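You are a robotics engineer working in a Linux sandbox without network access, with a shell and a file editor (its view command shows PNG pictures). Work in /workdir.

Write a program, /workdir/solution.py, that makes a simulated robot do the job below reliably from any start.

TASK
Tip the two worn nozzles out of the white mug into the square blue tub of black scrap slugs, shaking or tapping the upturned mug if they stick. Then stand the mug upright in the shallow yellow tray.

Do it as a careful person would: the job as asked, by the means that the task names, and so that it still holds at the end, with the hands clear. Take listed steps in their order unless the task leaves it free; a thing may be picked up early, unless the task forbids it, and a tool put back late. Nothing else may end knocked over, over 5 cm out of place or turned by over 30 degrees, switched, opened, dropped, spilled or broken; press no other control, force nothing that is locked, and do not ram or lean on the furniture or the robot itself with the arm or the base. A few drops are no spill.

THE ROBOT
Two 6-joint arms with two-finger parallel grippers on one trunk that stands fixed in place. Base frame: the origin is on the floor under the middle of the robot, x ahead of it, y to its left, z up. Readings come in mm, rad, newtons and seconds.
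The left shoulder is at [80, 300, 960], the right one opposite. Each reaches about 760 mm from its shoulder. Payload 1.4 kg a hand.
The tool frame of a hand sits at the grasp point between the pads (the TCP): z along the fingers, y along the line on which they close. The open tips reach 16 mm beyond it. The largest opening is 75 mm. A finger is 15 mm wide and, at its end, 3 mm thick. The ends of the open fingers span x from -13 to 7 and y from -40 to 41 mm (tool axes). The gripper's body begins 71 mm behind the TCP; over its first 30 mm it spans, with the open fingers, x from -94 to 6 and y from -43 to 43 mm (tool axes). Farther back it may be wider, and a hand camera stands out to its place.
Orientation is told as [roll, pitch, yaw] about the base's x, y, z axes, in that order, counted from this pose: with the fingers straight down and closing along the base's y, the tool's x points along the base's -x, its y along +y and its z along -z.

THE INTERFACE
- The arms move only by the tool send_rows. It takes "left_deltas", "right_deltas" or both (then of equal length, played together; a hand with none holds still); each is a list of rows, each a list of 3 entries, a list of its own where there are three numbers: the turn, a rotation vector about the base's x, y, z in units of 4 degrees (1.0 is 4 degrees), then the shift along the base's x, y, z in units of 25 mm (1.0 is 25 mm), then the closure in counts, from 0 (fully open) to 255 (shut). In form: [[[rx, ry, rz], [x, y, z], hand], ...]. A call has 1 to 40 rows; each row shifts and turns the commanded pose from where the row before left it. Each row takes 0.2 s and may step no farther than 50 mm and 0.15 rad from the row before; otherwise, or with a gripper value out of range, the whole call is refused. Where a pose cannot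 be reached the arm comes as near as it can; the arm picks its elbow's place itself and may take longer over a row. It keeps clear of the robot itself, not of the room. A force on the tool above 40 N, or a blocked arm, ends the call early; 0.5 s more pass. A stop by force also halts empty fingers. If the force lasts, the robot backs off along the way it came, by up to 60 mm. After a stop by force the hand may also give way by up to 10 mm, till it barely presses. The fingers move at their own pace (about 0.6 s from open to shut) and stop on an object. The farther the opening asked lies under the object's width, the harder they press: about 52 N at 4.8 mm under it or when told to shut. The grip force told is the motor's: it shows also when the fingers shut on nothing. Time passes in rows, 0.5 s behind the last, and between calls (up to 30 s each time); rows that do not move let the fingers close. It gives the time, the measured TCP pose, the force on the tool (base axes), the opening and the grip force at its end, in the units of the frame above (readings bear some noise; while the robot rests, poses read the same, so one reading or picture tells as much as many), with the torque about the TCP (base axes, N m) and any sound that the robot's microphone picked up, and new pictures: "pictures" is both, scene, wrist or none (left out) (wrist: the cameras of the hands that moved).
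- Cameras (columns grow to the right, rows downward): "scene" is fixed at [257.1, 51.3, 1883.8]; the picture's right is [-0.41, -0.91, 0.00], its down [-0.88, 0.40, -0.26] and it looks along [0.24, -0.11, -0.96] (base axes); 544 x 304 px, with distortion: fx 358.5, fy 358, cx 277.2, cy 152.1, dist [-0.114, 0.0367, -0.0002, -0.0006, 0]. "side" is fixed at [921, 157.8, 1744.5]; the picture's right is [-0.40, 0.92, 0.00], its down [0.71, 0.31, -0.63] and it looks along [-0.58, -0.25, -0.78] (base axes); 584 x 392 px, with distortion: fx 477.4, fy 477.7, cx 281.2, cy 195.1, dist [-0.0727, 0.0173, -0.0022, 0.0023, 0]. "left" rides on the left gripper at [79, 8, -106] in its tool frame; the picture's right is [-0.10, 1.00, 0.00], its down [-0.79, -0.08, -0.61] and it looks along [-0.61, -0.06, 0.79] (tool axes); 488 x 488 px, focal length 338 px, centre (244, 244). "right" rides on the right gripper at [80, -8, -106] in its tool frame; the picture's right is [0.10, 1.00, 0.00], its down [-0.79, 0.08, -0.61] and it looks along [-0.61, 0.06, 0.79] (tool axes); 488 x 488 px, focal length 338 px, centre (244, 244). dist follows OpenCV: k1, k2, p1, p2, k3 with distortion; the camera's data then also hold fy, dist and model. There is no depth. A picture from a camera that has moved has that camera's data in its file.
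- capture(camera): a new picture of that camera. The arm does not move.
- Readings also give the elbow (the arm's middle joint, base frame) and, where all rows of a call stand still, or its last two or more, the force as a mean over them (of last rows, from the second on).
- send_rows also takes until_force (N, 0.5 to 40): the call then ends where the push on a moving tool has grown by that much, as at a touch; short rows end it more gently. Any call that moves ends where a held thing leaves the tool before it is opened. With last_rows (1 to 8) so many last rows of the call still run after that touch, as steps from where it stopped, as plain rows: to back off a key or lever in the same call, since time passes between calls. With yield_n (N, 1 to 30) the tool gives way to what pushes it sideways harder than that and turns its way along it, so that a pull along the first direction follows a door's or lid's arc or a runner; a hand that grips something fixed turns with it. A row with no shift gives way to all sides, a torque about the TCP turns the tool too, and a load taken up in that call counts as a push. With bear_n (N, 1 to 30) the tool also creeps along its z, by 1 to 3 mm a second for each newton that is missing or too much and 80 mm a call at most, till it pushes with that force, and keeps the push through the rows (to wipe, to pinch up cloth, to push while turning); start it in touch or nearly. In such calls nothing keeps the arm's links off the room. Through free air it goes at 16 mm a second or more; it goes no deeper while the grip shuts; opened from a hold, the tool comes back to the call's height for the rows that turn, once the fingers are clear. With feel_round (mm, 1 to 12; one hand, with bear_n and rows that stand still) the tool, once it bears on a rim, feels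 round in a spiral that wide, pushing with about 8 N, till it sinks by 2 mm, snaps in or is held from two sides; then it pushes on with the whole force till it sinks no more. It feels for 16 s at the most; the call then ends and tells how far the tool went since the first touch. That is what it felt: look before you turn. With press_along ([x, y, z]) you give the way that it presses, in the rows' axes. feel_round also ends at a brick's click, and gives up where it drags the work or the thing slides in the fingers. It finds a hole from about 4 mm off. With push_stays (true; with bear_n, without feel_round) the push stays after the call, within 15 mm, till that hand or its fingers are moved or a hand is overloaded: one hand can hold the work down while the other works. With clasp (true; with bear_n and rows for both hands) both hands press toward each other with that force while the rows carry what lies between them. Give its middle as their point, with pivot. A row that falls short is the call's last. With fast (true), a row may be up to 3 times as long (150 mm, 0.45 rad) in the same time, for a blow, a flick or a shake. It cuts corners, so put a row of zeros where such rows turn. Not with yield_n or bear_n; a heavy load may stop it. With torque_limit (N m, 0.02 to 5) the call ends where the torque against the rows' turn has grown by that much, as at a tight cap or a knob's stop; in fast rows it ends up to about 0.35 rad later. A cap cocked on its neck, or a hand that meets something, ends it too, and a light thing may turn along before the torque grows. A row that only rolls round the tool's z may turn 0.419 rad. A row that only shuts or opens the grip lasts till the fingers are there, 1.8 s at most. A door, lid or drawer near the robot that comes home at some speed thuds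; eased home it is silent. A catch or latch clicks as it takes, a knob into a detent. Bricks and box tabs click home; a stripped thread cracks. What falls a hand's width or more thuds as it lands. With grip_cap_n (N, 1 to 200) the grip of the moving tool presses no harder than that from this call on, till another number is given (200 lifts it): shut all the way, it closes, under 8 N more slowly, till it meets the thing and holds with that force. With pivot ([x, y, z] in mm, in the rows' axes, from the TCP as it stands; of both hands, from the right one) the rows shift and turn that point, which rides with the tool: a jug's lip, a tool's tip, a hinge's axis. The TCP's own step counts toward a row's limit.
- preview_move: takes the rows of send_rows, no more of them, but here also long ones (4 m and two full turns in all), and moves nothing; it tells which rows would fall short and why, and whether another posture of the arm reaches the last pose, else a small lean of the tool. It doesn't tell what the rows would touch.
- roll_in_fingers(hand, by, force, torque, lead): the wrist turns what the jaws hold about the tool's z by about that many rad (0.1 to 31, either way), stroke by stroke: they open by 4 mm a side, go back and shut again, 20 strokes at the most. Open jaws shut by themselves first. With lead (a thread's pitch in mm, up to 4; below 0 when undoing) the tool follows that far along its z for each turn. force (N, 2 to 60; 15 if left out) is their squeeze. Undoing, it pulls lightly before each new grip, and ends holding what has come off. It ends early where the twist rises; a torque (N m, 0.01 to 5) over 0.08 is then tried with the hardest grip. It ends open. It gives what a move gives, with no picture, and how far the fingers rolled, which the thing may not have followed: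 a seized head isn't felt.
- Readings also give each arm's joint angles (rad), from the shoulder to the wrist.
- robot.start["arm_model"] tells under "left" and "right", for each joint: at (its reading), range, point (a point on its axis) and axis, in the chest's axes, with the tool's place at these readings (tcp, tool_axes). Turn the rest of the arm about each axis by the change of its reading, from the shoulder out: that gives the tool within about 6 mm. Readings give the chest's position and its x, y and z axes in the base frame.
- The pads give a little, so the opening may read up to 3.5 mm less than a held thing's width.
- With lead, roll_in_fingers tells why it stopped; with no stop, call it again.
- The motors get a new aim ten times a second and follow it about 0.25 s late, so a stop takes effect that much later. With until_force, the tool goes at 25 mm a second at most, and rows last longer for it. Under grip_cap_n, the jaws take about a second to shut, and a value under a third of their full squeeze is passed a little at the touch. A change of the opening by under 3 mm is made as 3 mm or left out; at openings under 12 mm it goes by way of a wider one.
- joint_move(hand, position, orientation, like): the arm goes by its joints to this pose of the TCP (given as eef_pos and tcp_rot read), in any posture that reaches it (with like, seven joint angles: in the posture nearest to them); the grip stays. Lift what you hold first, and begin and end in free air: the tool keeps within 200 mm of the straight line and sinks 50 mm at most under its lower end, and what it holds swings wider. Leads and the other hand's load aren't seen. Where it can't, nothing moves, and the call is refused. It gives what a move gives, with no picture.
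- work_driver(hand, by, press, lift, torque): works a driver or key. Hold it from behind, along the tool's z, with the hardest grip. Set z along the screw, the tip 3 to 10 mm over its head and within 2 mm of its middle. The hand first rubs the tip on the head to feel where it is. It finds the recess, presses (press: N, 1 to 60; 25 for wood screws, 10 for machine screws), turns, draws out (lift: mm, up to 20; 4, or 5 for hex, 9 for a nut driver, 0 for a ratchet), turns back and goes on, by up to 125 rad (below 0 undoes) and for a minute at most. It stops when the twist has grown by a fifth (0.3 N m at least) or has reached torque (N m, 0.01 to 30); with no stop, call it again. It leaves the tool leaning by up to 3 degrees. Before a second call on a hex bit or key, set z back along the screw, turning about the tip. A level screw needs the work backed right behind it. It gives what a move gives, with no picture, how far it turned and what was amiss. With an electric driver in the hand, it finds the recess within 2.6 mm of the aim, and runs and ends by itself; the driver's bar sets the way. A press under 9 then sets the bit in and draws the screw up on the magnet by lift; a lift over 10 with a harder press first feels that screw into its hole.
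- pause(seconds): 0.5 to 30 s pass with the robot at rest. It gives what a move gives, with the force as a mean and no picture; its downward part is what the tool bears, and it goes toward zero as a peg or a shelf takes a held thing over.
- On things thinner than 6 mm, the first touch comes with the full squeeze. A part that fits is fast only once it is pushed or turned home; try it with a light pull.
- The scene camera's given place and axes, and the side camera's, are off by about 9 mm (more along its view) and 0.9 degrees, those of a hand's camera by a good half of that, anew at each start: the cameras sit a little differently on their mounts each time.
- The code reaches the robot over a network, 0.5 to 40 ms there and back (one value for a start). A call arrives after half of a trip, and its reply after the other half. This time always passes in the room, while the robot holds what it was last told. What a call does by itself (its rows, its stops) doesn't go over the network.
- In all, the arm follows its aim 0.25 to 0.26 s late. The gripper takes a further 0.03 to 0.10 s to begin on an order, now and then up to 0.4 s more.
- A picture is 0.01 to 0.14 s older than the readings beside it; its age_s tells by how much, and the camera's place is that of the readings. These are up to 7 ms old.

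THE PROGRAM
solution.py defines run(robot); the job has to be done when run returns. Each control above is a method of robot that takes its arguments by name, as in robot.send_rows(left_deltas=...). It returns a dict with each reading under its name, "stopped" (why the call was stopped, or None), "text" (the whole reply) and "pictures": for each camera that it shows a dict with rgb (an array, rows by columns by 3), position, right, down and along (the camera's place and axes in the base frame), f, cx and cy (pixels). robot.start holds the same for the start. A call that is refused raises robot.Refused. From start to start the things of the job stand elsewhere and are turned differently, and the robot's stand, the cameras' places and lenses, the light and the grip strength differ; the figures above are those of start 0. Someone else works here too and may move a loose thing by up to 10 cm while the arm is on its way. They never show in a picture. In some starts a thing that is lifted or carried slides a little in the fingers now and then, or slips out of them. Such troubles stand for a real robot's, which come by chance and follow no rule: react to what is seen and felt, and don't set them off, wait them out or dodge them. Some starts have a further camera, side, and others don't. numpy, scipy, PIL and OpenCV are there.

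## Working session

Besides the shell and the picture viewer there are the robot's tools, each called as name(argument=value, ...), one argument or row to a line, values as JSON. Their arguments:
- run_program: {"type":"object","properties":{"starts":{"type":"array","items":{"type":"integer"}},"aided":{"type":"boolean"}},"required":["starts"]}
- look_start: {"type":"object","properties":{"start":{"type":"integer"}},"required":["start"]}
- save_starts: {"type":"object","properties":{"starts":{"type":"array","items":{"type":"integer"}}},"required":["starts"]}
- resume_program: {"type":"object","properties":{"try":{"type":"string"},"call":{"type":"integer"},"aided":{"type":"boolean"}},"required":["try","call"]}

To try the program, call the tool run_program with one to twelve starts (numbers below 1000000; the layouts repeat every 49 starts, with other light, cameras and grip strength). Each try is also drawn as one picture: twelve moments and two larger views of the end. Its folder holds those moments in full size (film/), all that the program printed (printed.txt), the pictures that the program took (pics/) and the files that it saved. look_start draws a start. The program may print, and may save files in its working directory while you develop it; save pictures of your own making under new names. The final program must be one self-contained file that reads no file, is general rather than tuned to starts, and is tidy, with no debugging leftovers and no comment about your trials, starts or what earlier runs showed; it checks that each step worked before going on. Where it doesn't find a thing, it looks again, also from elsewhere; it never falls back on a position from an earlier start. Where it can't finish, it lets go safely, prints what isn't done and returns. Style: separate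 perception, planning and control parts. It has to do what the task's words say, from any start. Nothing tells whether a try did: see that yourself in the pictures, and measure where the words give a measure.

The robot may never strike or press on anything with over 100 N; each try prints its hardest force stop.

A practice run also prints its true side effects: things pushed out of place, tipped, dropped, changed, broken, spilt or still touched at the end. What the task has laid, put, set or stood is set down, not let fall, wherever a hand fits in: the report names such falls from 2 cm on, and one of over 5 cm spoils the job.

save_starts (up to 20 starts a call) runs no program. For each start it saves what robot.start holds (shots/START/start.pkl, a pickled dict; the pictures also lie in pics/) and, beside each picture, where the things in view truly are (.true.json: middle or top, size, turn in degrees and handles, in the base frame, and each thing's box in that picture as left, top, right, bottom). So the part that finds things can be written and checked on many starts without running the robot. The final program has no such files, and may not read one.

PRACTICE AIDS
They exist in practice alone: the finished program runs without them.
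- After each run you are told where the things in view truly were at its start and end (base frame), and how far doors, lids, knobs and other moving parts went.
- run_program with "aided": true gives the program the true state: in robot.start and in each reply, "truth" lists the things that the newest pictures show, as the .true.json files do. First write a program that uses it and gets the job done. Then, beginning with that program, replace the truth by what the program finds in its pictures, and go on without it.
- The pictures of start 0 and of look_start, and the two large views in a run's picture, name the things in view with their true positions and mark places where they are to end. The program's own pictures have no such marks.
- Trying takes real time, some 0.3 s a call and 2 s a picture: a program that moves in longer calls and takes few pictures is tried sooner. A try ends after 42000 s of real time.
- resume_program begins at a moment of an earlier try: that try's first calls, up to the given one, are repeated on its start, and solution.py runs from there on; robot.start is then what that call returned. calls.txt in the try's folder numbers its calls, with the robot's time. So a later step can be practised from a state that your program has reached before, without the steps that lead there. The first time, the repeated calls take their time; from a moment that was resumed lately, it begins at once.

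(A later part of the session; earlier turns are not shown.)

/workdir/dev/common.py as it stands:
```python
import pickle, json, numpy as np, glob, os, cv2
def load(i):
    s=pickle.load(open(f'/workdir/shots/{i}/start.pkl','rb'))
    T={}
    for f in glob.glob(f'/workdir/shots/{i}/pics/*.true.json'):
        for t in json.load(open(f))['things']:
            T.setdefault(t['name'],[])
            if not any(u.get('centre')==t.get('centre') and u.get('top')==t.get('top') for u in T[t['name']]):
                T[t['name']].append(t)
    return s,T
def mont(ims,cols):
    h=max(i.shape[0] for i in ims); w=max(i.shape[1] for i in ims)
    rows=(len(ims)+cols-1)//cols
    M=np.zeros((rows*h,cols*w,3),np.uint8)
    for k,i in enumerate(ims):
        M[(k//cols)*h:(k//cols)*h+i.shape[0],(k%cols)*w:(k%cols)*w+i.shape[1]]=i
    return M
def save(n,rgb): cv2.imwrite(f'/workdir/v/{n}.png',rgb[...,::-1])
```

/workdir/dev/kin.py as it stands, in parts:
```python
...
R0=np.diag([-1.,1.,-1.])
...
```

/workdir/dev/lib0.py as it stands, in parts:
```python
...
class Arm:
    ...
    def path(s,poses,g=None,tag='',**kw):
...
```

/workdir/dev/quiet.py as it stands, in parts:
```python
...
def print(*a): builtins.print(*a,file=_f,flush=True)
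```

run_program(
  starts=[3,4,6,8,10,15,24,33],
  aided=true,
)

```text
start 3: the program ran to its end; ended at 54 s after 24 calls; force stops 0; side effects: none; picture: runs/006_start3/film.png
truly, at the start (base frame, mm): mug middle [502.0, 255.0, 907.0], turned 180.0 degrees; slug tub middle [490.0, -174.0, 895.0], turned 76.0 degrees; flush nozzle middle [535.0, 255.0, 877.0], turned -90.0 degrees; flush nozzle middle [505.0, 255.0, 877.0], turned -90.0 degrees; count tray top [520.0, 120.0, 864.0], turned -90.0 degrees; round slug middle [468.0, -194.0, 871.0], turned -179.0 degrees; star slug middle [451.0, -166.0, 871.0], turned -107.0 degrees; hexagon slug middle [492.0, -220.0, 871.0], turned -109.0 degrees; square slug middle [498.0, -174.0, 871.0], turned -121.0 degrees; oval slug middle [480.0, -142.0, 871.0], turned -17.0 degrees; spline slug middle [521.0, -203.0, 885.0], turned 137.0 degrees; cross slug middle [535.0, -170.0, 871.0], turned -11.0 degrees; round slug middle [515.0, -138.0, 871.0], turned 11.0 degrees; wire cutter three length handwheel middle [327.0, 40.0, 787.0], turned to 0.0 degrees (shut 0.0, open 360.0); counting tray middle [520.0, 120.0, 875.0], turned -90.0 degrees; shop rag middle [650.0, -410.0, 687.0], its own corners [[563.0, -331.0, 686.0], [562.0, -491.0, 686.0], [739.0, -499.0, 686.0], [738.0, -322.0, 686.0]], 99% lying open
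truly, at the end (base frame, mm): mug middle [510.0, 119.0, 911.0], turned 179.0 degrees; slug tub middle [490.0, -174.0, 895.0], turned 76.0 degrees; flush nozzle middle [468.0, -232.0, 873.0], turned 27.0 degrees; flush nozzle middle [448.0, -209.0, 873.0], turned 26.0 degrees; count tray top [520.0, 120.0, 864.0], turned -90.0 degrees; counting tray middle [520.0, 120.0, 875.0], turned -90.0 degrees; wire cutter three length handwheel middle [327.0, 40.0, 787.0], turned to 0.0 degrees (shut 0.0, open 360.0); oval slug middle [480.0, -142.0, 871.0], turned -17.0 degrees; round slug middle [515.0, -138.0, 871.0], turned 11.0 degrees; star slug middle [451.0, -166.0, 871.0], turned -107.0 degrees; square slug middle [498.0, -174.0, 871.0], turned -121.0 degrees; cross slug middle [535.0, -170.0, 871.0], turned -11.0 degrees; hexagon slug middle [492.0, -220.0, 871.0], turned -109.0 degrees; round slug middle [468.0, -194.0, 871.0], turned -179.0 degrees; spline slug middle [521.0, -203.0, 885.0], turned 137.0 degrees; wire cutter three toggle clamp middle [766.0, -90.0, 1092.0], turned to -0.0 degrees (shut 0.0, open 72.0)
truly, parts that move: wire cutter three length handwheel turns from 0 (shut) to 360 (open) degrees: 0 at the start, 0 to 0 on the way, 0 at the end; wire cutter three toggle clamp turns from 0 (shut) to 72 (open) degrees: -0 at the start, -0 to -0 on the way, -0 at the end; wire cutter three clamp arm turns from 0 (shut) to 72 (open) degrees: 1 at the start, 1 to 1 on the way, 1 at the end; wire cutter three clamp pad slides from 0 (shut) to 2 (open) mm: -0 at the start, -0 to -0 on the way, -0 at the end

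start 4: the program ran to its end; ended at 53 s after 24 calls; force stops 0; side effects: none; picture: runs/006_start4/film.png
truly, at the start (base frame, mm): mug middle [452.0, 344.0, 907.0], turned 180.0 degrees; slug tub middle [453.0, -59.0, 895.0], turned 148.0 degrees; flush nozzle middle [485.0, 344.0, 877.0], turned -90.0 degrees; flush nozzle middle [455.0, 344.0, 877.0], turned -90.0 degrees; count tray top [470.0, 209.0, 864.0], turned -90.0 degrees; star slug middle [433.0, -94.0, 871.0], turned -35.0 degrees; round slug middle [466.0, -87.0, 871.0], turned -107.0 degrees; oval slug middle [420.0, -59.0, 871.0], turned 55.0 degrees; hexagon slug middle [497.0, -71.0, 871.0], turned -37.0 degrees; square slug middle [455.0, -52.0, 871.0], turned -49.0 degrees; round slug middle [427.0, -24.0, 871.0], turned 83.0 degrees; spline slug middle [490.0, -38.0, 885.0], turned -151.0 degrees; shop rag middle [600.0, -360.0, 687.0], its own corners [[513.0, -281.0, 686.0], [512.0, -441.0, 686.0], [689.0, -449.0, 686.0], [688.0, -272.0, 686.0]], 99% lying open; cross slug middle [463.0, -16.0, 871.0], turned 61.0 degrees; wire cutter three length handwheel middle [277.0, 90.0, 787.0], turned to 0.0 degrees (shut 0.0, open 360.0); wire cutter three wire speed switch middle [503.0, 793.0, 599.0], turned to 60.0 degrees (shut 0.0, open 60.0)
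truly, at the end (base frame, mm): mug middle [462.0, 215.0, 911.0], turned 177.0 degrees; slug tub middle [453.0, -59.0, 895.0], turned 148.0 degrees; flush nozzle middle [475.0, -141.0, 873.0], turned -103.0 degrees; count tray top [470.0, 209.0, 864.0], turned -90.0 degrees; counting tray middle [470.0, 209.0, 875.0], turned -90.0 degrees; wire cutter three length handwheel middle [277.0, 90.0, 787.0], turned to 0.0 degrees (shut 0.0, open 360.0); round slug middle [427.0, -24.0, 871.0], turned 83.0 degrees; cross slug middle [463.0, -16.0, 871.0], turned 61.0 degrees; spline slug middle [490.0, -38.0, 885.0], turned -151.0 degrees; oval slug middle [420.0, -59.0, 871.0], turned 55.0 degrees; square slug middle [455.0, -52.0, 871.0], turned -49.0 degrees; star slug middle [433.0, -94.0, 871.0], turned -35.0 degrees; hexagon slug middle [497.0, -71.0, 871.0], turned -37.0 degrees; round slug middle [466.0, -87.0, 871.0], turned -107.0 degrees; wire cutter three toggle clamp middle [716.0, -40.0, 1092.0], turned to -0.0 degrees (shut 0.0, open 72.0)
truly, parts that move: wire cutter three length handwheel turns from 0 (shut) to 360 (open) degrees: 0 at the start, 0 to 0 on the way, 0 at the end; wire cutter three wire speed switch turns from 0 (shut) to 60 (open) degrees: 60 at the start, 60 to 60 on the way, 60 at the end; wire cutter three toggle clamp turns from 0 (shut) to 72 (open) degrees: -0 at the start, -0 to -0 on the way, -0 at the end; wire cutter three clamp arm turns from 0 (shut) to 72 (open) degrees: 1 at the start, 1 to 1 on the way, 1 at the end; wire cutter three clamp pad slides from 0 (shut) to 2 (open) mm: -0 at the start, -0 to -0 on the way, -0 at the end

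start 6: the program ran to its end; ended at 52 s after 24 calls; force stops 0; side effects: none; picture: runs/006_start6/film.png
truly, at the start (base frame, mm): mug middle [534.0, 160.0, 907.0], turned 180.0 degrees; slug tub middle [488.0, -179.0, 895.0], turned -172.0 degrees; flush nozzle middle [567.0, 160.0, 877.0], turned -90.0 degrees; flush nozzle middle [537.0, 160.0, 877.0], turned -90.0 degrees; count tray top [552.0, 25.0, 864.0], turned -90.0 degrees; oval slug middle [462.0, -200.0, 871.0], turned 94.0 degrees; round slug middle [446.0, -169.0, 871.0], turned 123.0 degrees; star slug middle [495.0, -219.0, 871.0], turned 5.0 degrees; square slug middle [485.0, -172.0, 871.0], turned -9.0 degrees; cross slug middle [468.0, -139.0, 871.0], turned 101.0 degrees; round slug middle [515.0, -192.0, 871.0], turned -67.0 degrees; spline slug middle [503.0, -139.0, 885.0], turned -112.0 degrees; hexagon slug middle [530.0, -160.0, 871.0], turned 2.0 degrees; wire cutter three length handwheel middle [327.0, 40.0, 787.0], turned to 0.0 degrees (shut 0.0, open 360.0); counting tray middle [552.0, 25.0, 875.0], turned -90.0 degrees; shop rag middle [650.0, -410.0, 687.0], its own corners [[563.0, -331.0, 686.0], [562.0, -491.0, 686.0], [739.0, -499.0, 686.0], [738.0, -322.0, 686.0]], 99% lying open
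truly, at the end (base frame, mm): mug middle [542.0, 23.0, 911.0], turned -179.0 degrees; slug tub middle [488.0, -179.0, 895.0], turned -172.0 degrees; flush nozzle middle [436.0, -201.0, 873.0], turned 137.0 degrees; flush nozzle middle [489.0, -238.0, 892.0], turned -129.0 degrees; count tray top [552.0, 25.0, 864.0], turned -90.0 degrees; counting tray middle [552.0, 25.0, 875.0], turned -90.0 degrees; spline slug middle [503.0, -139.0, 885.0], turned -112.0 degrees; cross slug middle [468.0, -139.0, 871.0], turned 101.0 degrees; round slug middle [446.0, -169.0, 871.0], turned 123.0 degrees; square slug middle [485.0, -172.0, 871.0], turned -9.0 degrees; hexagon slug middle [530.0, -160.0, 871.0], turned 2.0 degrees; wire cutter three length handwheel middle [327.0, 40.0, 787.0], turned to 0.0 degrees (shut 0.0, open 360.0); oval slug middle [462.0, -200.0, 871.0], turned 94.0 degrees; round slug middle [515.0, -192.0, 871.0], turned -67.0 degrees; star slug middle [495.0, -219.0, 871.0], turned 5.0 degrees; wire cutter three toggle clamp middle [766.0, -90.0, 1092.0], turned to -0.0 degrees (shut 0.0, open 72.0)
truly, parts that move: wire cutter three length handwheel turns from 0 (shut) to 360 (open) degrees: 0 at the start, 0 to 0 on the way, 0 at the end; wire cutter three toggle clamp turns from 0 (shut) to 72 (open) degrees: -0 at the start, -0 to -0 on the way, -0 at the end

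start 8: the program ran to its end; ended at 52 s after 24 calls; force stops 0; side effects: none; picture: runs/006_start8/film.png
truly, at the start (base frame, mm): mug middle [552.0, 254.0, 907.0], turned 180.0 degrees; slug tub middle [495.0, -110.0, 895.0], turned 176.0 degrees; flush nozzle middle [555.0, 254.0, 877.0], turned -90.0 degrees; count tray top [500.0, 91.0, 864.0], turned 102.0 degrees; star slug middle [494.0, -150.0, 871.0], turned -7.0 degrees; oval slug middle [465.0, -125.0, 871.0], turned 83.0 degrees; round slug middle [519.0, -128.0, 871.0], turned -79.0 degrees; round slug middle [456.0, -91.0, 871.0], turned 111.0 degrees; square slug middle [494.0, -103.0, 871.0], turned -21.0 degrees; wire cutter three length handwheel middle [377.0, 90.0, 787.0], turned to 0.0 degrees (shut 0.0, open 360.0); counting tray middle [500.0, 91.0, 875.0], turned 102.0 degrees; hexagon slug middle [540.0, -100.0, 871.0], turned -10.0 degrees; spline slug middle [518.0, -74.0, 885.0], turned -123.0 degrees; shop rag middle [700.0, -360.0, 687.0], its own corners [[613.0, -281.0, 686.0], [612.0, -441.0, 686.0], [789.0, -449.0, 686.0], [788.0, -272.0, 686.0]], 99% lying open
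truly, at the end (base frame, mm): mug middle [552.0, 254.0, 907.0], turned 180.0 degrees; slug tub middle [495.0, -110.0, 895.0], turned 176.0 degrees; flush nozzle middle [555.0, 254.0, 877.0], turned -90.0 degrees; count tray top [500.0, 91.0, 864.0], turned 102.0 degrees; counting tray middle [500.0, 91.0, 875.0], turned 102.0 degrees; wire cutter three length handwheel middle [377.0, 90.0, 787.0], turned to 0.0 degrees (shut 0.0, open 360.0); round slug middle [456.0, -91.0, 871.0], turned 111.0 degrees; spline slug middle [518.0, -74.0, 885.0], turned -123.0 degrees; square slug middle [494.0, -103.0, 871.0], turned -21.0 degrees; oval slug middle [465.0, -125.0, 871.0], turned 83.0 degrees; hexagon slug middle [540.0, -100.0, 871.0], turned -10.0 degrees; round slug middle [519.0, -128.0, 871.0], turned -79.0 degrees; star slug middle [494.0, -150.0, 871.0], turned -7.0 degrees
truly, parts that move: wire cutter three length handwheel turns from 0 (shut) to 360 (open) degrees: 0 at the start, 0 to 0 on the way, 0 at the end; wire cutter three toggle clamp turns from 0 (shut) to 72 (open) degrees: -0 at the start, -0 to -0 on the way, -0 at the end

start 10: the program ran to its end; ended at 52 s after 24 calls; force stops 0; side effects: none; picture: runs/006_start10/film.png
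truly, at the start (base frame, mm): mug middle [452.0, 340.0, 907.0], turned 180.0 degrees; slug tub middle [486.0, 24.0, 895.0], turned -36.0 degrees; flush nozzle middle [485.0, 340.0, 877.0], turned -90.0 degrees; flush nozzle middle [455.0, 340.0, 877.0], turned -90.0 degrees; count tray top [470.0, 205.0, 864.0], turned -90.0 degrees; shop rag middle [600.0, -360.0, 687.0], its own corners [[513.0, -281.0, 686.0], [512.0, -441.0, 686.0], [689.0, -449.0, 686.0], [688.0, -272.0, 686.0]], 99% lying open; cross slug middle [472.0, -19.0, 871.0], turned -123.0 degrees; round slug middle [509.0, -13.0, 871.0], turned -101.0 degrees; spline slug middle [448.0, 6.0, 885.0], turned 24.0 degrees; square slug middle [483.0, 17.0, 871.0], turned 127.0 degrees; hexagon slug middle [443.0, 39.0, 871.0], turned 138.0 degrees; oval slug middle [519.0, 21.0, 871.0], turned -130.0 degrees; round slug middle [476.0, 52.0, 871.0], turned 69.0 degrees; star slug middle [509.0, 57.0, 871.0], turned 141.0 degrees; wire cutter three length handwheel middle [277.0, 90.0, 787.0], turned to 0.0 degrees (shut 0.0, open 360.0); wire cutter three wire speed switch middle [503.0, 793.0, 599.0], turned to 60.0 degrees (shut 0.0, open 60.0)
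truly, at the end (base frame, mm): mug middle [471.0, 210.0, 911.0], turned 177.0 degrees; slug tub middle [486.0, 24.0, 895.0], turned -36.0 degrees; flush nozzle middle [500.0, -5.0, 888.0], turned 85.0 degrees; flush nozzle middle [460.0, -35.0, 887.0], turned 174.0 degrees; count tray top [470.0, 205.0, 864.0], turned -90.0 degrees; counting tray middle [470.0, 205.0, 875.0], turned -90.0 degrees; hexagon slug middle [443.0, 39.0, 871.0], turned 138.0 degrees; round slug middle [476.0, 52.0, 871.0], turned 69.0 degrees; star slug middle [509.0, 57.0, 871.0], turned 141.0 degrees; spline slug middle [447.0, 6.0, 885.0], turned 25.0 degrees; wire cutter three length handwheel middle [277.0, 90.0, 787.0], turned to 0.0 degrees (shut 0.0, open 360.0); square slug middle [483.0, 17.0, 871.0], turned 127.0 degrees; oval slug middle [519.0, 21.0, 871.0], turned -130.0 degrees; cross slug middle [473.0, -19.0, 871.0], turned -123.0 degrees; round slug middle [509.0, -13.0, 871.0], turned -101.0 degrees; wire cutter three toggle clamp middle [716.0, -40.0, 1092.0], turned to -0.0 degrees (shut 0.0, open 72.0)
truly, parts that move: wire cutter three length handwheel turns from 0 (shut) to 360 (open) degrees: 0 at the start, 0 to 0 on the way, 0 at the end; wire cutter three wire speed switch turns from 0 (shut) to 60 (open) degrees: 60 at the start, 60 to 60 on the way, 60 at the end; wire cutter three toggle clamp turns from 0 (shut) to 72 (open) degrees: -0 at the start, -0 to -0 on the way, -0 at the end; wire cutter three clamp arm turns from 0 (shut) to 72 (open) degrees: 1 at the start, 1 to 1 on the way, 1 at the end

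start 15: the program ran to its end; ended at 54 s after 24 calls; force stops 0; side effects: none; picture: runs/006_start15/film.png
truly, at the start (base frame, mm): mug middle [502.0, 257.0, 907.0], turned 180.0 degrees; slug tub middle [489.0, -168.0, 895.0], turned -113.0 degrees; flush nozzle middle [535.0, 257.0, 877.0], turned -90.0 degrees; flush nozzle middle [505.0, 257.0, 877.0], turned -90.0 degrees; count tray top [464.0, 87.0, 864.0], turned 7.0 degrees; round slug middle [459.0, -200.0, 871.0], turned -178.0 degrees; cross slug middle [444.0, -165.0, 871.0], turned 161.0 degrees; oval slug middle [494.0, -201.0, 871.0], turned 154.0 degrees; square slug middle [482.0, -167.0, 871.0], turned 51.0 degrees; spline slug middle [462.0, -135.0, 885.0], turned -52.0 degrees; star slug middle [527.0, -182.0, 871.0], turned 64.0 degrees; round slug middle [514.0, -151.0, 871.0], turned -8.0 degrees; hexagon slug middle [494.0, -123.0, 871.0], turned 62.0 degrees; counting tray middle [464.0, 87.0, 875.0], turned 7.0 degrees; wire cutter three length handwheel middle [327.0, 40.0, 787.0], turned to 0.0 degrees (shut 0.0, open 360.0); shop rag middle [650.0, -410.0, 687.0], its own corners [[563.0, -331.0, 686.0], [562.0, -491.0, 686.0], [739.0, -499.0, 686.0], [738.0, -322.0, 686.0]], 99% lying open
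truly, at the end (base frame, mm): mug middle [459.0, 84.0, 911.0], turned 125.0 degrees; slug tub middle [489.0, -168.0, 895.0], turned -113.0 degrees; flush nozzle middle [519.0, -237.0, 874.0], turned 50.0 degrees; flush nozzle middle [487.0, -218.0, 873.0], turned 61.0 degrees; count tray top [464.0, 87.0, 864.0], turned 7.0 degrees; counting tray middle [464.0, 87.0, 875.0], turned 7.0 degrees; wire cutter three length handwheel middle [327.0, 40.0, 787.0], turned to 0.0 degrees (shut 0.0, open 360.0); hexagon slug middle [494.0, -123.0, 871.0], turned 62.0 degrees; spline slug middle [462.0, -135.0, 885.0], turned -52.0 degrees; round slug middle [459.0, -199.0, 871.0], turned -178.0 degrees; oval slug middle [494.0, -201.0, 871.0], turned 154.0 degrees; cross slug middle [444.0, -165.0, 871.0], turned 161.0 degrees; round slug middle [514.0, -151.0, 871.0], turned -8.0 degrees; square slug middle [482.0, -167.0, 871.0], turned 51.0 degrees; star slug middle [527.0, -182.0, 871.0], turned 64.0 degrees
truly, parts that move: wire cutter three length handwheel turns from 0 (shut) to 360 (open) degrees: 0 at the start, 0 to 0 on the way, 0 at the end; wire cutter three toggle clamp turns from 0 (shut) to 72 (open) degrees: -0 at the start, -0 to -0 on the way, -0 at the end

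start 24: the program ran to its end; ended at 52 s after 24 calls; force stops 0; side effects: none; picture: runs/006_start24/film.png
truly, at the start (base frame, mm): mug middle [359.0, 110.0, 907.0], turned 180.0 degrees; slug tub middle [499.0, -222.0, 895.0], turned 111.0 degrees; flush nozzle middle [392.0, 110.0, 877.0], turned -90.0 degrees; flush nozzle middle [362.0, 110.0, 877.0], turned -90.0 degrees; count tray top [377.0, -25.0, 864.0], turned -90.0 degrees; star slug middle [462.0, -238.0, 871.0], turned -72.0 degrees; round slug middle [492.0, -252.0, 871.0], turned -144.0 degrees; oval slug middle [473.0, -202.0, 871.0], turned 18.0 degrees; square slug middle [505.0, -218.0, 871.0], turned -86.0 degrees; hexagon slug middle [527.0, -258.0, 871.0], turned -75.0 degrees; round slug middle [499.0, -178.0, 871.0], turned 46.0 degrees; spline slug middle [541.0, -228.0, 885.0], turned 172.0 degrees; cross slug middle [533.0, -194.0, 871.0], turned 24.0 degrees; counting tray middle [377.0, -25.0, 875.0], turned -90.0 degrees; wire cutter three length handwheel middle [277.0, -10.0, 787.0], turned to 0.0 degrees (shut 0.0, open 360.0); shop rag middle [600.0, -460.0, 687.0], its own corners [[513.0, -381.0, 686.0], [512.0, -541.0, 686.0], [689.0, -549.0, 686.0], [688.0, -372.0, 686.0]], 99% lying open
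truly, at the end (base frame, mm): mug middle [366.0, -32.0, 911.0], turned 177.0 degrees; slug tub middle [499.0, -222.0, 895.0], turned 111.0 degrees; flush nozzle middle [435.0, -202.0, 874.0], turned 23.0 degrees; flush nozzle middle [492.0, -286.0, 874.0], turned -14.0 degrees; count tray top [377.0, -25.0, 864.0], turned -90.0 degrees; counting tray middle [377.0, -25.0, 875.0], turned -90.0 degrees; wire cutter three length handwheel middle [277.0, -10.0, 787.0], turned to 0.0 degrees (shut 0.0, open 360.0); oval slug middle [473.0, -202.0, 871.0], turned 18.0 degrees; round slug middle [499.0, -178.0, 871.0], turned 46.0 degrees; star slug middle [462.0, -238.0, 871.0], turned -72.0 degrees; round slug middle [492.0, -251.0, 871.0], turned -144.0 degrees; square slug middle [505.0, -218.0, 871.0], turned -86.0 degrees; cross slug middle [533.0, -193.0, 871.0], turned 24.0 degrees; hexagon slug middle [527.0, -258.0, 871.0], turned -75.0 degrees; spline slug middle [541.0, -228.0, 885.0], turned 172.0 degrees; shop rag middle [600.0, -460.0, 687.0], its own corners [[513.0, -381.0, 686.0], [512.0, -541.0, 686.0], [689.0, -549.0, 686.0], [688.0, -372.0, 686.0]], 99% lying open
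truly, parts that move: wire cutter three length handwheel turns from 0 (shut) to 360 (open) degrees: 0 at the start, 0 to 0 on the way, 0 at the end; wire cutter three toggle clamp turns from 0 (shut) to 72 (open) degrees: -0 at the start, -0 to -0 on the way, -0 at the end; wire cutter three clamp arm turns from 0 (shut) to 72 (open) degrees: 1 at the start, 1 to 1 on the way, 1 at the end

start 33: the program ran to its end; ended at 50 s after 24 calls; force stops 0; side effects: mug tipped; picture: runs/006_start33/film.png
truly, at the start (base frame, mm): mug middle [502.0, 35.0, 907.0], turned 180.0 degrees; slug tub middle [530.0, -255.0, 895.0], turned -90.0 degrees; flush nozzle middle [535.0, 35.0, 877.0], turned -90.0 degrees; flush nozzle middle [505.0, 35.0, 877.0], turned -90.0 degrees; count tray top [520.0, -100.0, 864.0], turned -90.0 degrees; cross slug middle [488.0, -269.0, 871.0], turned -177.0 degrees; spline slug middle [493.0, -235.0, 885.0], turned -29.0 degrees; round slug middle [514.0, -296.0, 871.0], turned -155.0 degrees; square slug middle [523.0, -257.0, 871.0], turned 73.0 degrees; hexagon slug middle [517.0, -211.0, 871.0], turned 85.0 degrees; oval slug middle [547.0, -283.0, 871.0], turned 177.0 degrees; round slug middle [547.0, -230.0, 871.0], turned 15.0 degrees; star slug middle [570.0, -253.0, 871.0], turned 87.0 degrees; counting tray middle [520.0, -100.0, 875.0], turned -90.0 degrees; wire cutter three length handwheel middle [327.0, -10.0, 787.0], turned to 0.0 degrees (shut 0.0, open 360.0); shop rag middle [650.0, -460.0, 687.0], its own corners [[563.0, -381.0, 686.0], [562.0, -541.0, 686.0], [739.0, -549.0, 686.0], [738.0, -372.0, 686.0]], 99% lying open
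truly, at the end (base frame, mm): mug middle [425.0, 26.0, 905.0], turned 179.0 degrees; slug tub middle [530.0, -255.0, 895.0], turned -90.0 degrees; flush nozzle middle [440.0, 40.0, 881.0], turned -75.0 degrees; flush nozzle middle [446.0, 21.0, 881.0], turned -111.0 degrees; count tray top [520.0, -100.0, 864.0], turned -90.0 degrees; counting tray middle [520.0, -100.0, 875.0], turned -90.0 degrees; spline slug middle [493.0, -235.0, 885.0], turned -29.0 degrees; hexagon slug middle [517.0, -211.0, 871.0], turned 85.0 degrees; cross slug middle [488.0, -269.0, 871.0], turned -177.0 degrees; round slug middle [547.0, -230.0, 871.0], turned 15.0 degrees; square slug middle [523.0, -257.0, 871.0], turned 73.0 degrees; wire cutter three length handwheel middle [327.0, -10.0, 787.0], turned to 0.0 degrees (shut 0.0, open 360.0); star slug middle [570.0, -253.0, 871.0], turned 87.0 degrees; round slug middle [514.0, -296.0, 871.0], turned -155.0 degrees; oval slug middle [547.0, -283.0, 871.0], turned 177.0 degrees; wire cutter three toggle clamp middle [766.0, -140.0, 1092.0], turned to -0.0 degrees (shut 0.0, open 72.0)
truly, parts that move: wire cutter three length handwheel turns from 0 (shut) to 360 (open) degrees: 0 at the start, 0 to 0 on the way, 0 at the end; wire cutter three toggle clamp turns from 0 (shut) to 72 (open) degrees: -0 at the start, -0 to -0 on the way, -0 at the end; wire cutter three clamp arm turns from 0 (shut) to 72 (open) degrees: 1 at the start, 1 to 1 on the way, 1 at the end
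```

```bash
cd /workdir/runs; for s in 8 33; do echo == $s; cut -c1-200 006_start$s/dbg.txt | sed -n '4,17p'; done; grep -H heard 006_*/dbg.txt | cut -c1-30,90-200; grep -H -A1 '^lift' 006_*/dbg.txt | grep mug | cut -c1-85;  grep -H '^shut' 006_*/dbg.txt | cut -c1-120
```

```text
== 8
       mug [552, 254, 907] y180 t0 h[-108.  -46.   69.] | zle [555, 254, 877] y-90 t0
pre l t 7.9 at [455. 255. 976.] err [ 0.  1. -1.] [-0.   0.5  0.2] gap 75.0  
       mug [552, 254, 907] y180 t0 h[37. -1. 64.] | zle [555, 254, 877] y-90 t0
 l t 9.1 at [455. 255. 976.] err [ 0.  1. -1.] [-0.   0.5  0.2] gap 75.0  
in l t 10.8 at [501. 254. 934.] err [-4. -0. -3.] [0.  0.8 0.4] gap 75.0  
fix l t 11.9 at [508. 253. 941.] err [ 3. -1.  4.] [-0.4 -0.9 -0.4] gap 75.0  
       mug [552, 254, 907] y180 t0 h[27.  1.  1.] | zle [555, 254, 877] y-90 t0
shut l t 14.0 at [508. 254. 939.] err [ 3. -0.  2.] [-0.3 -0.6 -0.3] gap 0.0  
       mug [552, 254, 907] y180 t0 h[26.  0.  1.] | zle [555, 254, 877] y-90 t0
bear l t 16.0 at [519. 253. 963.] err [14. -1. 26.] [-0.8 -5.8  0.2] gap 0.0  
lift l t 17.5 at [ 520.  253. 1012.] err [15. -1. 30.] [-1.  -6.9  0.2] gap 0.0  
       mug [552, 254, 907] y180 t0 h[99.  3.  8.] | zle [555, 254, 877] y-90 t0
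end [  64.   52.   56.   40.  160. -114.] (np.float64(138.0626017260256), array([ 509.59430556, -101.87959495,  958.38936733]))
 l t 18.9 at [ 519.  253. 1066.] err [14. -1. 31.] [-1.  -6.8  0.2] gap 0.0  
== 33
       mug [502, 35, 907] y180 t0 h[ -50. -267.   72.] | zle [535, 35, 877] y-90 t0 | zle [505, 35, 877] y-90 t0
pre l t 7.6 at [407.  35. 980.] err [2. 0. 3.] [-0.9 -0.   0.3] gap 75.0  
       mug [502, 35, 907] y180 t0 h[42.  1. 64.] | zle [535, 35, 877] y-90 t0 | zle [505, 35, 877] y-90 t0
 l t 8.7 at [407.  35. 980.] err [2. 0. 3.] [-0.9 -0.   0.3] gap 75.0  
in l t 10.4 at [452.  36. 936.] err [-3.  1. -1.] [0.2 0.2 0.4] gap 75.0  
fix l t 11.6 at [454.  34. 938.] err [-0. -1.  1.] [-0.  -0.  -0.1] gap 75.0  
       mug [502, 35, 907] y180 t0 h[23.  1.  3.] | zle [535, 35, 877] y-90 t0 | zle [505, 35, 877] y-90 t0
shut l t 13.7 at [455.  34. 938.] err [ 0. -1.  1.] [-0.2 -0.2 -0.1] gap 13.9  
       mug [502, 35, 908] y-179 t0 h[23.  0.  3.] | zle [535, 35, 877] y-89 t0 | zle [505, 35, 877] y-90 t0
bear l t 15.7 at [456.  34. 940.] err [ 1. -1.  3.] [-0.4 -0.5  0.2] gap 13.9  
lift l t 17.2 at [455.  34. 974.] err [-0. -1. -7.] [ 0.3  0.2 -0. ] gap 13.9  
       mug [501, 36, 942] y-179 t1 h[25.  1.  3.] | zle [533, 37, 911] y-89 t1 | zle [503, 37, 911] y-89 t1
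end [  64.   74.   20.   20.  145. -114.] (np.float64(121.54521835136836), array([ 545.26774903, -240.15798101,  965.1484799 ]))
pour e 0.0 90.80400025342021
006_start4/dbg.txt:pour108 l t] gap 13.9  ['heard: thud']
006_start10/dbg.txt-       mug [454, 341, 950] y180 t0 h[23.  1.  3.] | zle [487, 341
006_start15/dbg.txt-       mug [501, 258, 947] y179 t0 h[27. -0.  1.] | zle [533, 257
006_start24/dbg.txt-       mug [356, 111, 947] y179 t4 h[22.  1. -1.] | zle [388, 111
006_start3/dbg.txt-       mug [501, 256, 948] y-180 t0 h[24.  1.  2.] | zle [534, 256
006_start33/dbg.txt-       mug [501, 36, 942] y-179 t1 h[25.  1.  3.] | zle [533, 37,
006_start4/dbg.txt-       mug [453, 344, 949] y178 t2 h[24.  3.  3.]
006_start6/dbg.txt-       mug [532, 160, 944] y-178 t1 h[27. -2.  2.] | zle [564, 161
006_start8/dbg.txt-       mug [552, 254, 907] y180 t0 h[99.  3.  8.] | zle [555, 254,
006_start10/dbg.txt:shut l t 13.9 at [404. 340. 936.] err [-1.  0. -1.] [ 0.   0.2 -0. ] gap 13.9  
006_start15/dbg.txt:shut l t 14.5 at [457. 258. 939.] err [2. 1. 2.] [-0.  -0.3  0. ] gap 13.7  
006_start24/dbg.txt:shut l t 14.2 at [313. 110. 936.] err [ 1. -0. -1.] [-0.1 -0.2  0. ] gap 13.8  
006_start3/dbg.txt:shut l t 14.1 at [456. 256. 938.] err [1. 1. 1.] [ 0.1 -0.1 -0.1] gap 13.8  
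006_start33/dbg.txt:shut l t 13.7 at [455.  34. 938.] err [ 0. -1.  1.] [-0.2 -0.2 -0.1] gap 13.9  
006_start4/dbg.txt:shut l t 13.9 at [404. 344. 938.] err [-0. -0.  1.] [-0.2 -0.1 -0.2] gap 13.9  
006_start6/dbg.txt:shut l t 13.9 at [489. 159. 939.] err [ 2. -1.  2.] [-0.2 -0.4  0. ] gap 13.9  
006_start8/dbg.txt:shut l t 14.0 at [508. 254. 939.] err [ 3. -0.  2.] [-0.3 -0.6 -0.3] gap 0.0  
```

```bash
cd /workdir/dev; python3 - <<'EOF'
from common import *
ims=[]
for s in (8,33):
    fs=sorted(glob.glob(f'/workdir/runs/006_start{s}/pics/*left.png'))[1:5]
    for f in fs:
        im=cv2.resize(cv2.imread(f)[...,::-1],None,fx=.8,fy=.8,interpolation=cv2.INTER_AREA); cv2.putText(im,f'{s} '+os.path.basename(f),(2,14),0,.5,(255,255,0),1); ims.append(im)
save('m',mont(ims,4))
EOF
```

```text
(no output)
```

View /workdir/v/m.png

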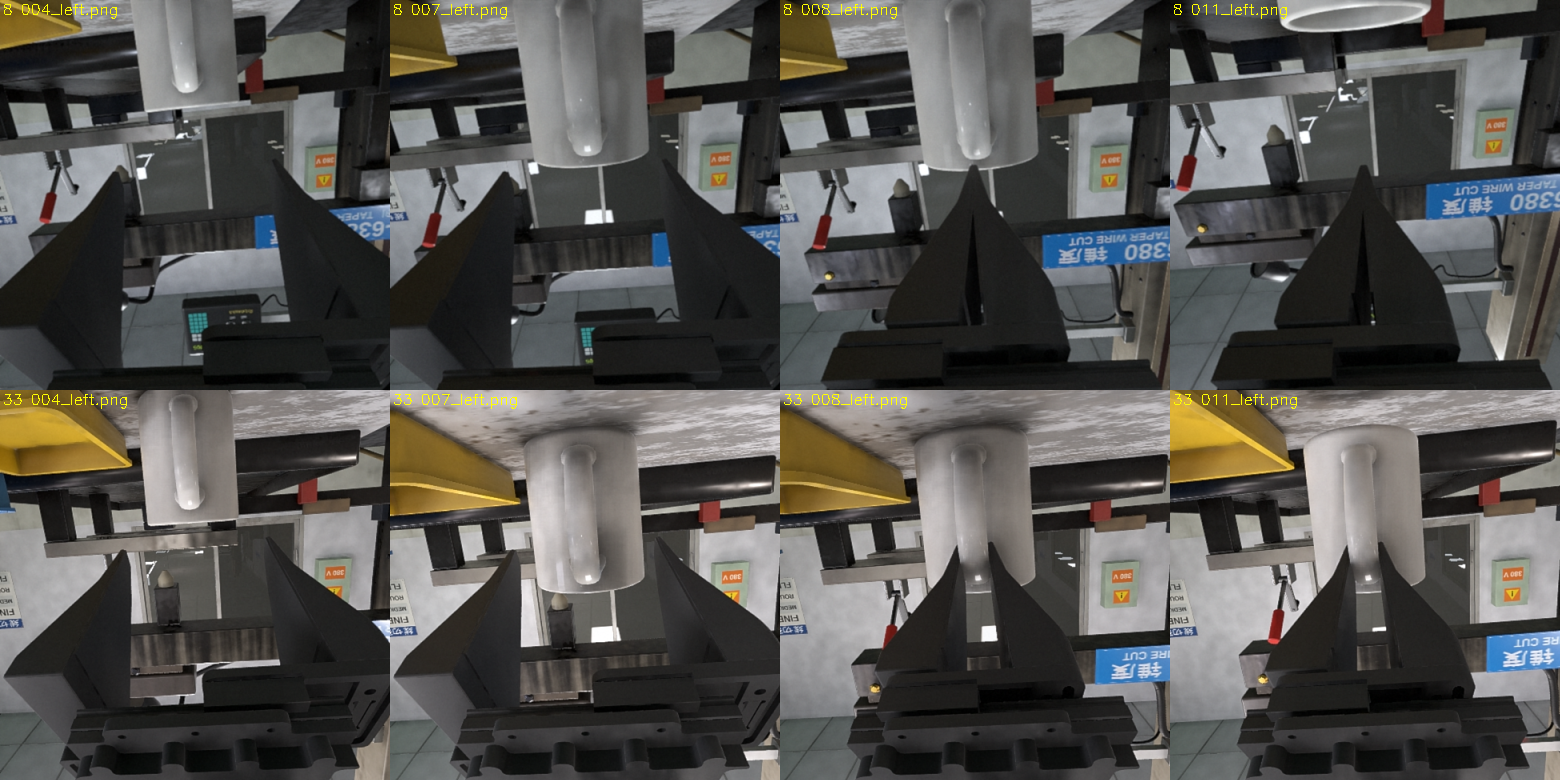

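```bash
cd /workdir/runs; cut -c1-260 006_start33/dbg.txt | sed -n '17,36p'; cd ../dev; python3 - <<'EOF'
from common import *
for i in range(40):
    s,T=load(i); out=[]
    for side in('left',):
        c=s['pictures'][side]
        from kin import *
        R=Rot.from_euler('xyz',s[side+'_tcp_rot']).as_matrix()@R0
        out.append((c['f'],c['rgb'].shape[:2],c['cx'],c['cy'],(R.T@(c['position']-s[side+'_eef_pos'])).round().tolist(),(R.T@c['along']).round(2).tolist(),(R.T@c['right']).round(2).tolist(),'dist' in c))
    if i<14 or i==33: print(i,*out)
ims=[cv2.resize(load(i)[0]['pictures']['left']['rgb'],None,fx=.4,fy=.4,interpolation=cv2.INTER_AREA) for i in range(40)]
save('m',mont(ims,8))
EOF
```

```text
pour e 0.0 90.80400025342021
pour e 0.041666666666666664 83.86262587829447
pour e 0.08333333333333333 91.91713049754787
pour e 0.125 83.88807922771332
pour e 0.16666666666666666 35.997101387522434
pour e 0.20833333333333331 26.997509075633957
pour e 0.25 20.114763565803173
pour e 0.29166666666666663 13.69219767054085
pour e 0.3333333333333333 7.7206478772521905
pour e 0.375 2.219106681054427
 l t 19.0 at [ 463.   30. 1060.] err [ 8. -5. 25.] [-3.7 -4.4  0.9] gap 0.0 stopped in row 4 (left hand): the held thing left the tool; the commanded pose is now the measured one ['stopped in row 4 (left hand): the held thing left the tool; the commanded pose 
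over l t 21.7 at [ 459. -223. 1029.] err [ 6. -3. 39.] [-5.3 -3.6  1.2] gap 0.0  
pour93 l t 27.9 at [ 498. -182. 1052.] err [ 0.  7. 35.] [-3.7 -3.2  2.1] gap 0.0  
pour107 l t 30.0 at [ 496. -194. 1064.] err [-0.  8. 39.] [-4.8 -3.6  2.3] gap 0.0  
pour117 l t 31.9 at [ 494. -205. 1061.] err [ 1.  7. 29.] [-4.2 -3.1  2.2] gap 0.0  
pour121 l t 33.6 at [ 491. -210. 1077.] err [-1.  7. 40.] [-5.3 -4.   2. ] gap 0.0  
       mug [425, 26, 905] y179 t41 h[  36. -310. -101.] | zle [440, 40, 881] y-75 t172 | zle [446, 21, 881] y-111 t41
back l t 38.4 at [ 460. -221. 1025.] err [ 6. -1. 35.] [-4.8 -3.5  1.4] gap 0.0  
       mug [425, 26, 905] y179 t41 h[160. 243. -64.] | zle [440, 40, 881] y-75 t172 | zle [446, 21, 881] y-111 t41
 l t 40.4 at [ 467. -109. 1054.] err [ 3. -9. 19.] [-3.6 -3.4  0.5] gap 0.0  
0 (337.7, (488, 488), 244.0, 244.0, [81.0, 8.0, -105.0], [-0.61, -0.06, 0.79], [-0.1, 1.0, 0.0], False)
1 (337.7, (488, 488), 244.0, 244.0, [81.0, 8.0, -104.0], [-0.61, -0.06, 0.79], [-0.1, 1.0, 0.0], False)
2 (337.7, (488, 488), 244.0, 244.0, [81.0, 8.0, -105.0], [-0.61, -0.06, 0.79], [-0.1, 1.0, -0.0], False)
3 (337.7, (488, 488), 244.0, 244.0, [81.0, 8.0, -105.0], [-0.61, -0.06, 0.79], [-0.1, 1.0, -0.0], False)
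4 (337.7, (488, 488), 244.0, 244.0, [81.0, 8.0, -105.0], [-0.61, -0.06, 0.79], [-0.1, 1.0, -0.0], False)
5 (337.7, (488, 488), 244.0, 244.0, [81.0, 8.0, -105.0], [-0.61, -0.06, 0.79], [-0.1, 1.0, 0.0], False)
6 (337.7, (488, 488), 244.0, 244.0, [81.0, 8.0, -105.0], [-0.61, -0.06, 0.79], [-0.1, 1.0, 0.0], False)
7 (337.7, (488, 488), 244.0, 244.0, [81.0, 8.0, -105.0], [-0.61, -0.06, 0.79], [-0.1, 1.0, 0.0], False)
8 (337.7, (488, 488), 244.0, 244.0, [81.0, 8.0, -105.0], [-0.61, -0.06, 0.79], [-0.1, 1.0, -0.0], False)
9 (337.7, (488, 488), 244.0, 244.0, [81.0, 8.0, -105.0], [-0.61, -0.06, 0.79], [-0.1, 1.0, 0.0], False)
10 (337.7, (488, 488), 244.0, 244.0, [81.0, 8.0, -105.0], [-0.61, -0.06, 0.79], [-0.1, 0.99, -0.0], False)
11 (337.7, (488, 488), 244.0, 244.0, [81.0, 8.0, -105.0], [-0.61, -0.06, 0.79], [-0.1, 1.0, 0.0], False)
12 (337.7, (488, 488), 244.0, 244.0, [81.0, 8.0, -105.0], [-0.61, -0.06, 0.79], [-0.1, 1.0, -0.0], False)
13 (337.7, (488, 488), 244.0, 244.0, [81.0, 8.0, -105.0], [-0.61, -0.06, 0.79], [-0.1, 1.0, 0.0], False)
33 (337.7, (488, 488), 244.0, 244.0, [81.0, 8.0, -105.0], [-0.61, -0.06, 0.79], [-0.1, 1.0, -0.0], False)
```

View /workdir/v/m.png

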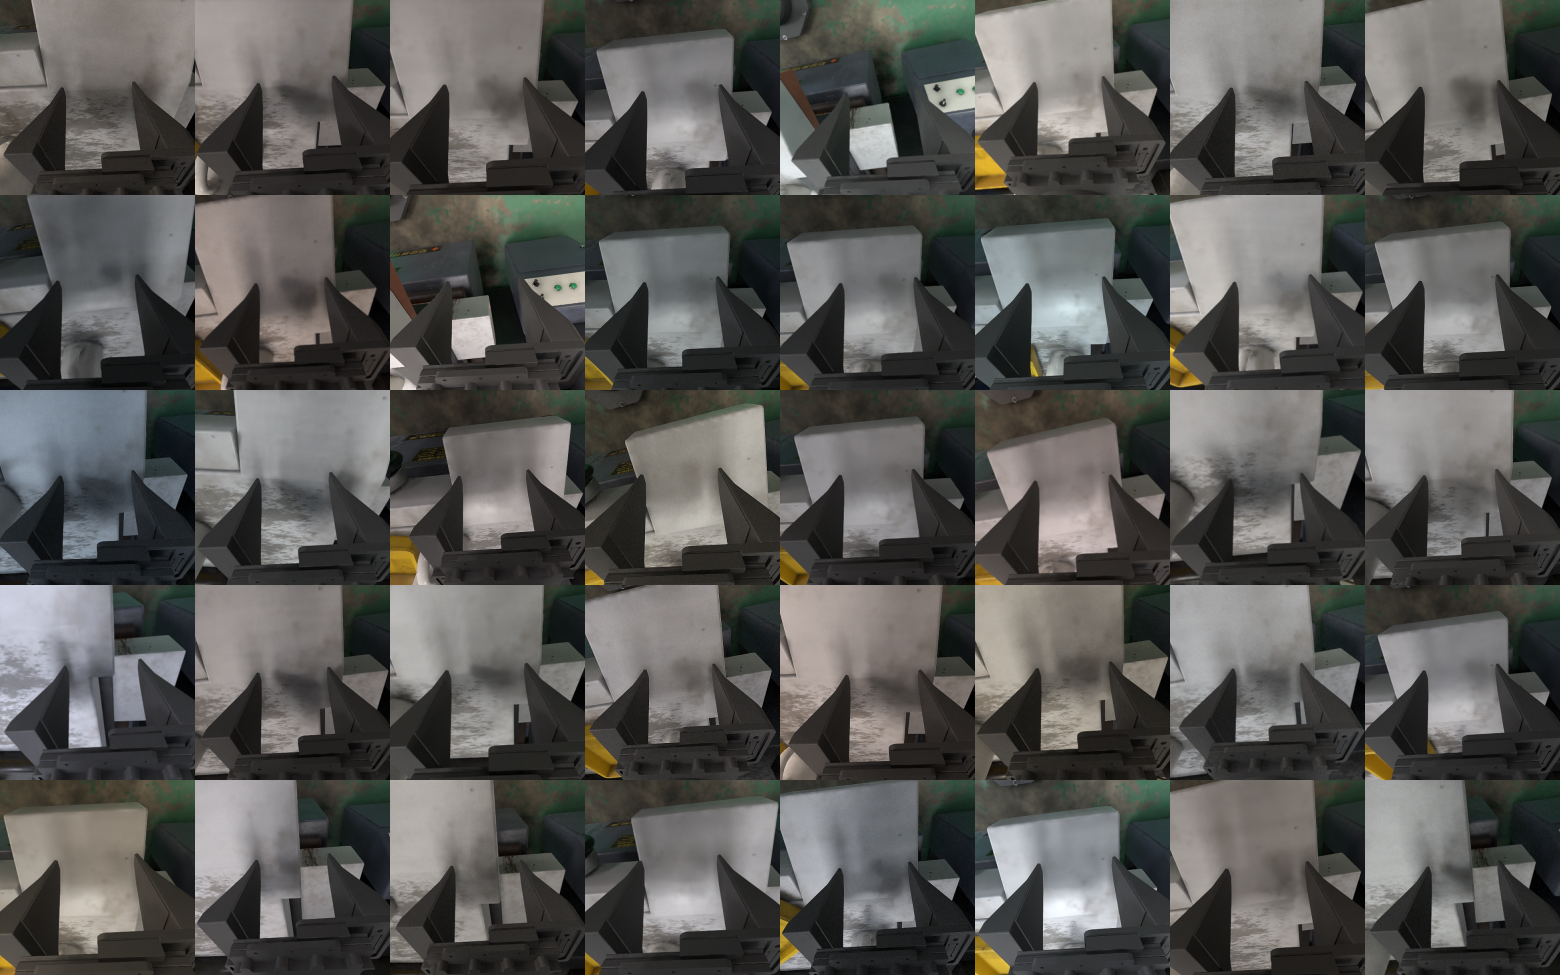

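```bash
cd /workdir/dev; ls ../runs/006_start33/film ../runs/006_start33/pics/*.png | xargs -n1 basename | tr '\n' ' '; python3 - <<'EOF'
from common import *
L=pickle.load(open('/workdir/runs/006_start33/log.pkl','rb'))
for l in L[7:11]: r=l['rep']; print(l['tag'],r['clock'],r['left_eef_pos'],r['left_wrist_force'],r['left_finger_gap'],r['left_finger_force'],r['stopped'],[k for k in r if not k.startswith(('left','right'))])
print(L[9]['rep']['text'])
EOF
```

```text
000_left.png 000_right.png 000_scene.png 000_side.png 003_scene.png 004_left.png 004_scene.png 007_left.png 008_left.png 011_left.png 011_scene.png 018_left.png 018_scene.png 019_left.png 019_scene.png 022_left.png 022_scene.png 023_scene.png 024_left.png 024_scene.png 025_scene.png 026_scene.png film: 00_0s.png 01_5s.png 02_8s.png 03_17s.png 04_28s.png 05_34s.png 06_38s.png 07_43s.png 08_44s.png 09_48s.png 10_50s.png 11_50s.png shut 13.7 [455.3, 33.6, 938.2] [-2.9, 2.2, -0.2] 13.9 54.9 None ['stopped', 'text', 'clock', 'chest position', 'chest axes', 'truth']
bear 15.7 [455.7, 33.9, 939.6] [3.0, -3.7, -4.3] 13.9 55.0 None ['stopped', 'text', 'clock', 'chest position', 'chest axes', 'truth']
lift 17.2 [454.6, 34.3, 974.5] [-0.1, 0.2, -5.7] 13.9 54.9 None ['stopped', 'text', 'clock', 'chest position', 'chest axes', 'truth']
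 19.0 [462.9, 30.2, 1059.6] [-0.7, 0.0, -0.5] 0.0 35.1 stopped in row 4 (left hand): the held thing left the tool; the commanded pose is now the measured one ['stopped', 'text', 'clock', 'chest position', 'chest axes', 'stopped in row 4 (left hand)', 'truth']
clock: 17.2
left_eef_pos: [454.6, 34.3, 974.5]
left_tcp_rot: [0.012, -1.149, -0.011]
left_wrist_force: [-0.1, 0.2, -5.7]
left_moment: [-0.04, 0.13, -0.08]
left_finger_gap: 13.9
left_finger_force: 54.9
left_joint angles: [0.794, 0.216, 0.0, 1.979, -0.052, 2.283, 0.393]
left_elbow: [113.9, 245.1, 1218.1]
right_eef_pos: [298.0, -446.5, 1016.1]
right_tcp_rot: [0.002, -0.352, -0.006]
right_wrist_force: [-1.6, 1.0, -1.3]
right_moment: [-0.01, 0.07, -0.05]
right_finger_gap: 75.0
right_finger_force: 0.0
right_joint angles: [-0.585, -0.096, 0.0, 1.768, 1.173, 1.379, -0.55]
right_elbow: [55.1, -297.0, 1223.1]
left joints allow a turn about the tool's z of: [2.443, -1.571]
chest position: [0.2, -0.1, 960.1]
chest axes: [[1.0, 0.0, 0.0], [0.0, 1.0, 0.0], [0.0, 0.0, 1.0]]
```

View /workdir/runs/006_start33/film.png

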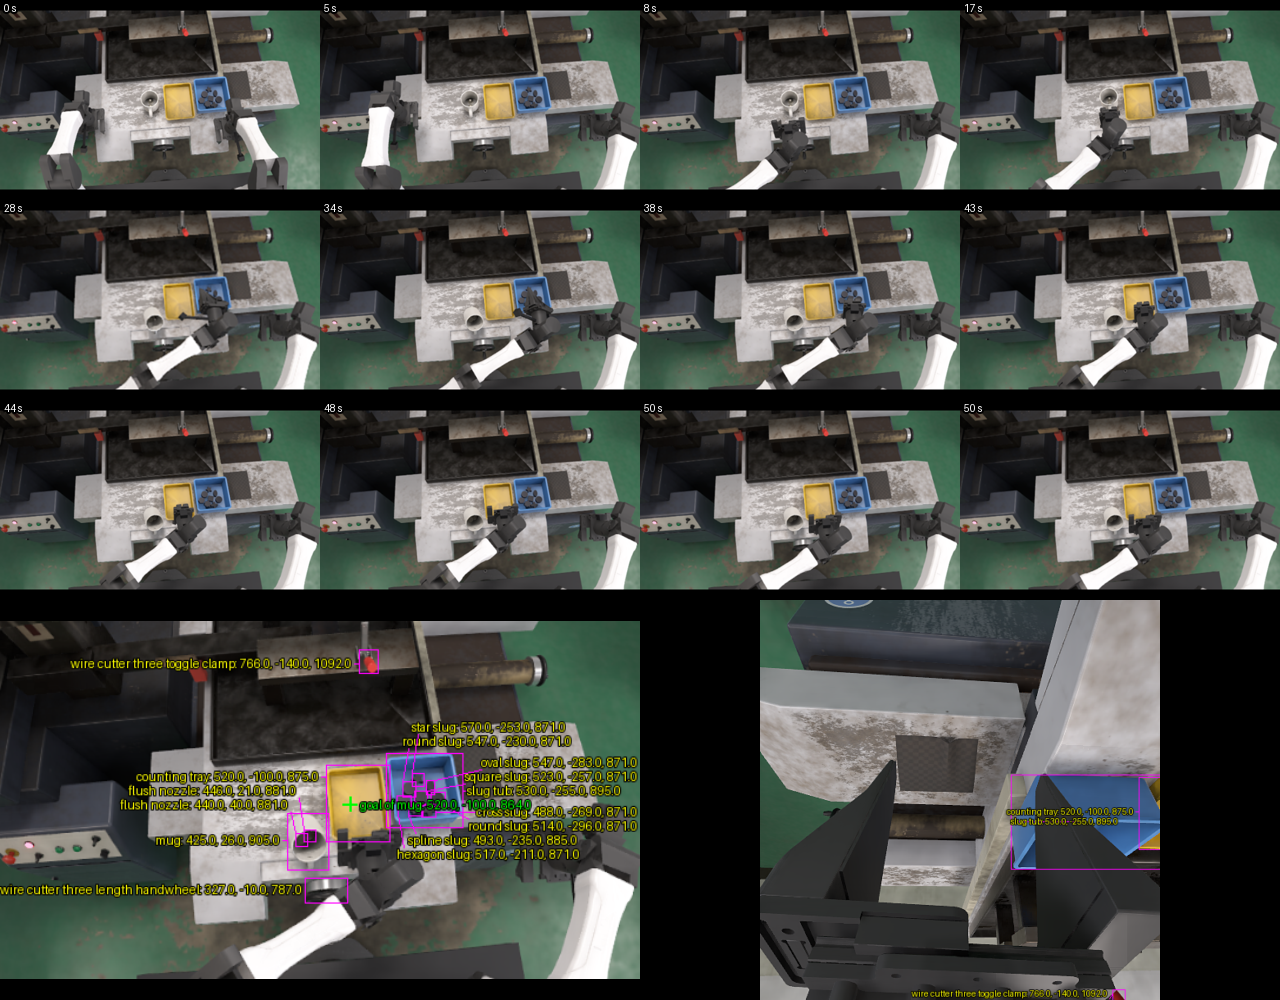

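```bash
cd /workdir/dev; cat > ../solution.py <<'EOF'
def run(robot):
    z=[0,0,0]
    for i in range(9):
        r=robot.send_rows(left_deltas=[[z,[0,0,0.3],255]],pictures='wrist')
        m=[t for t in r['truth'] if t['name']=='mug']
        print(r['clock'],r['left_eef_pos'],r['left_finger_gap'],r['left_finger_force'],(r['stopped'] or '')[:30],[(t['centre'],t['tilt']) for t in m],[l for l in r['text'].split('\n') if 'heard' in l])
EOF
```

```text
(no output)
```

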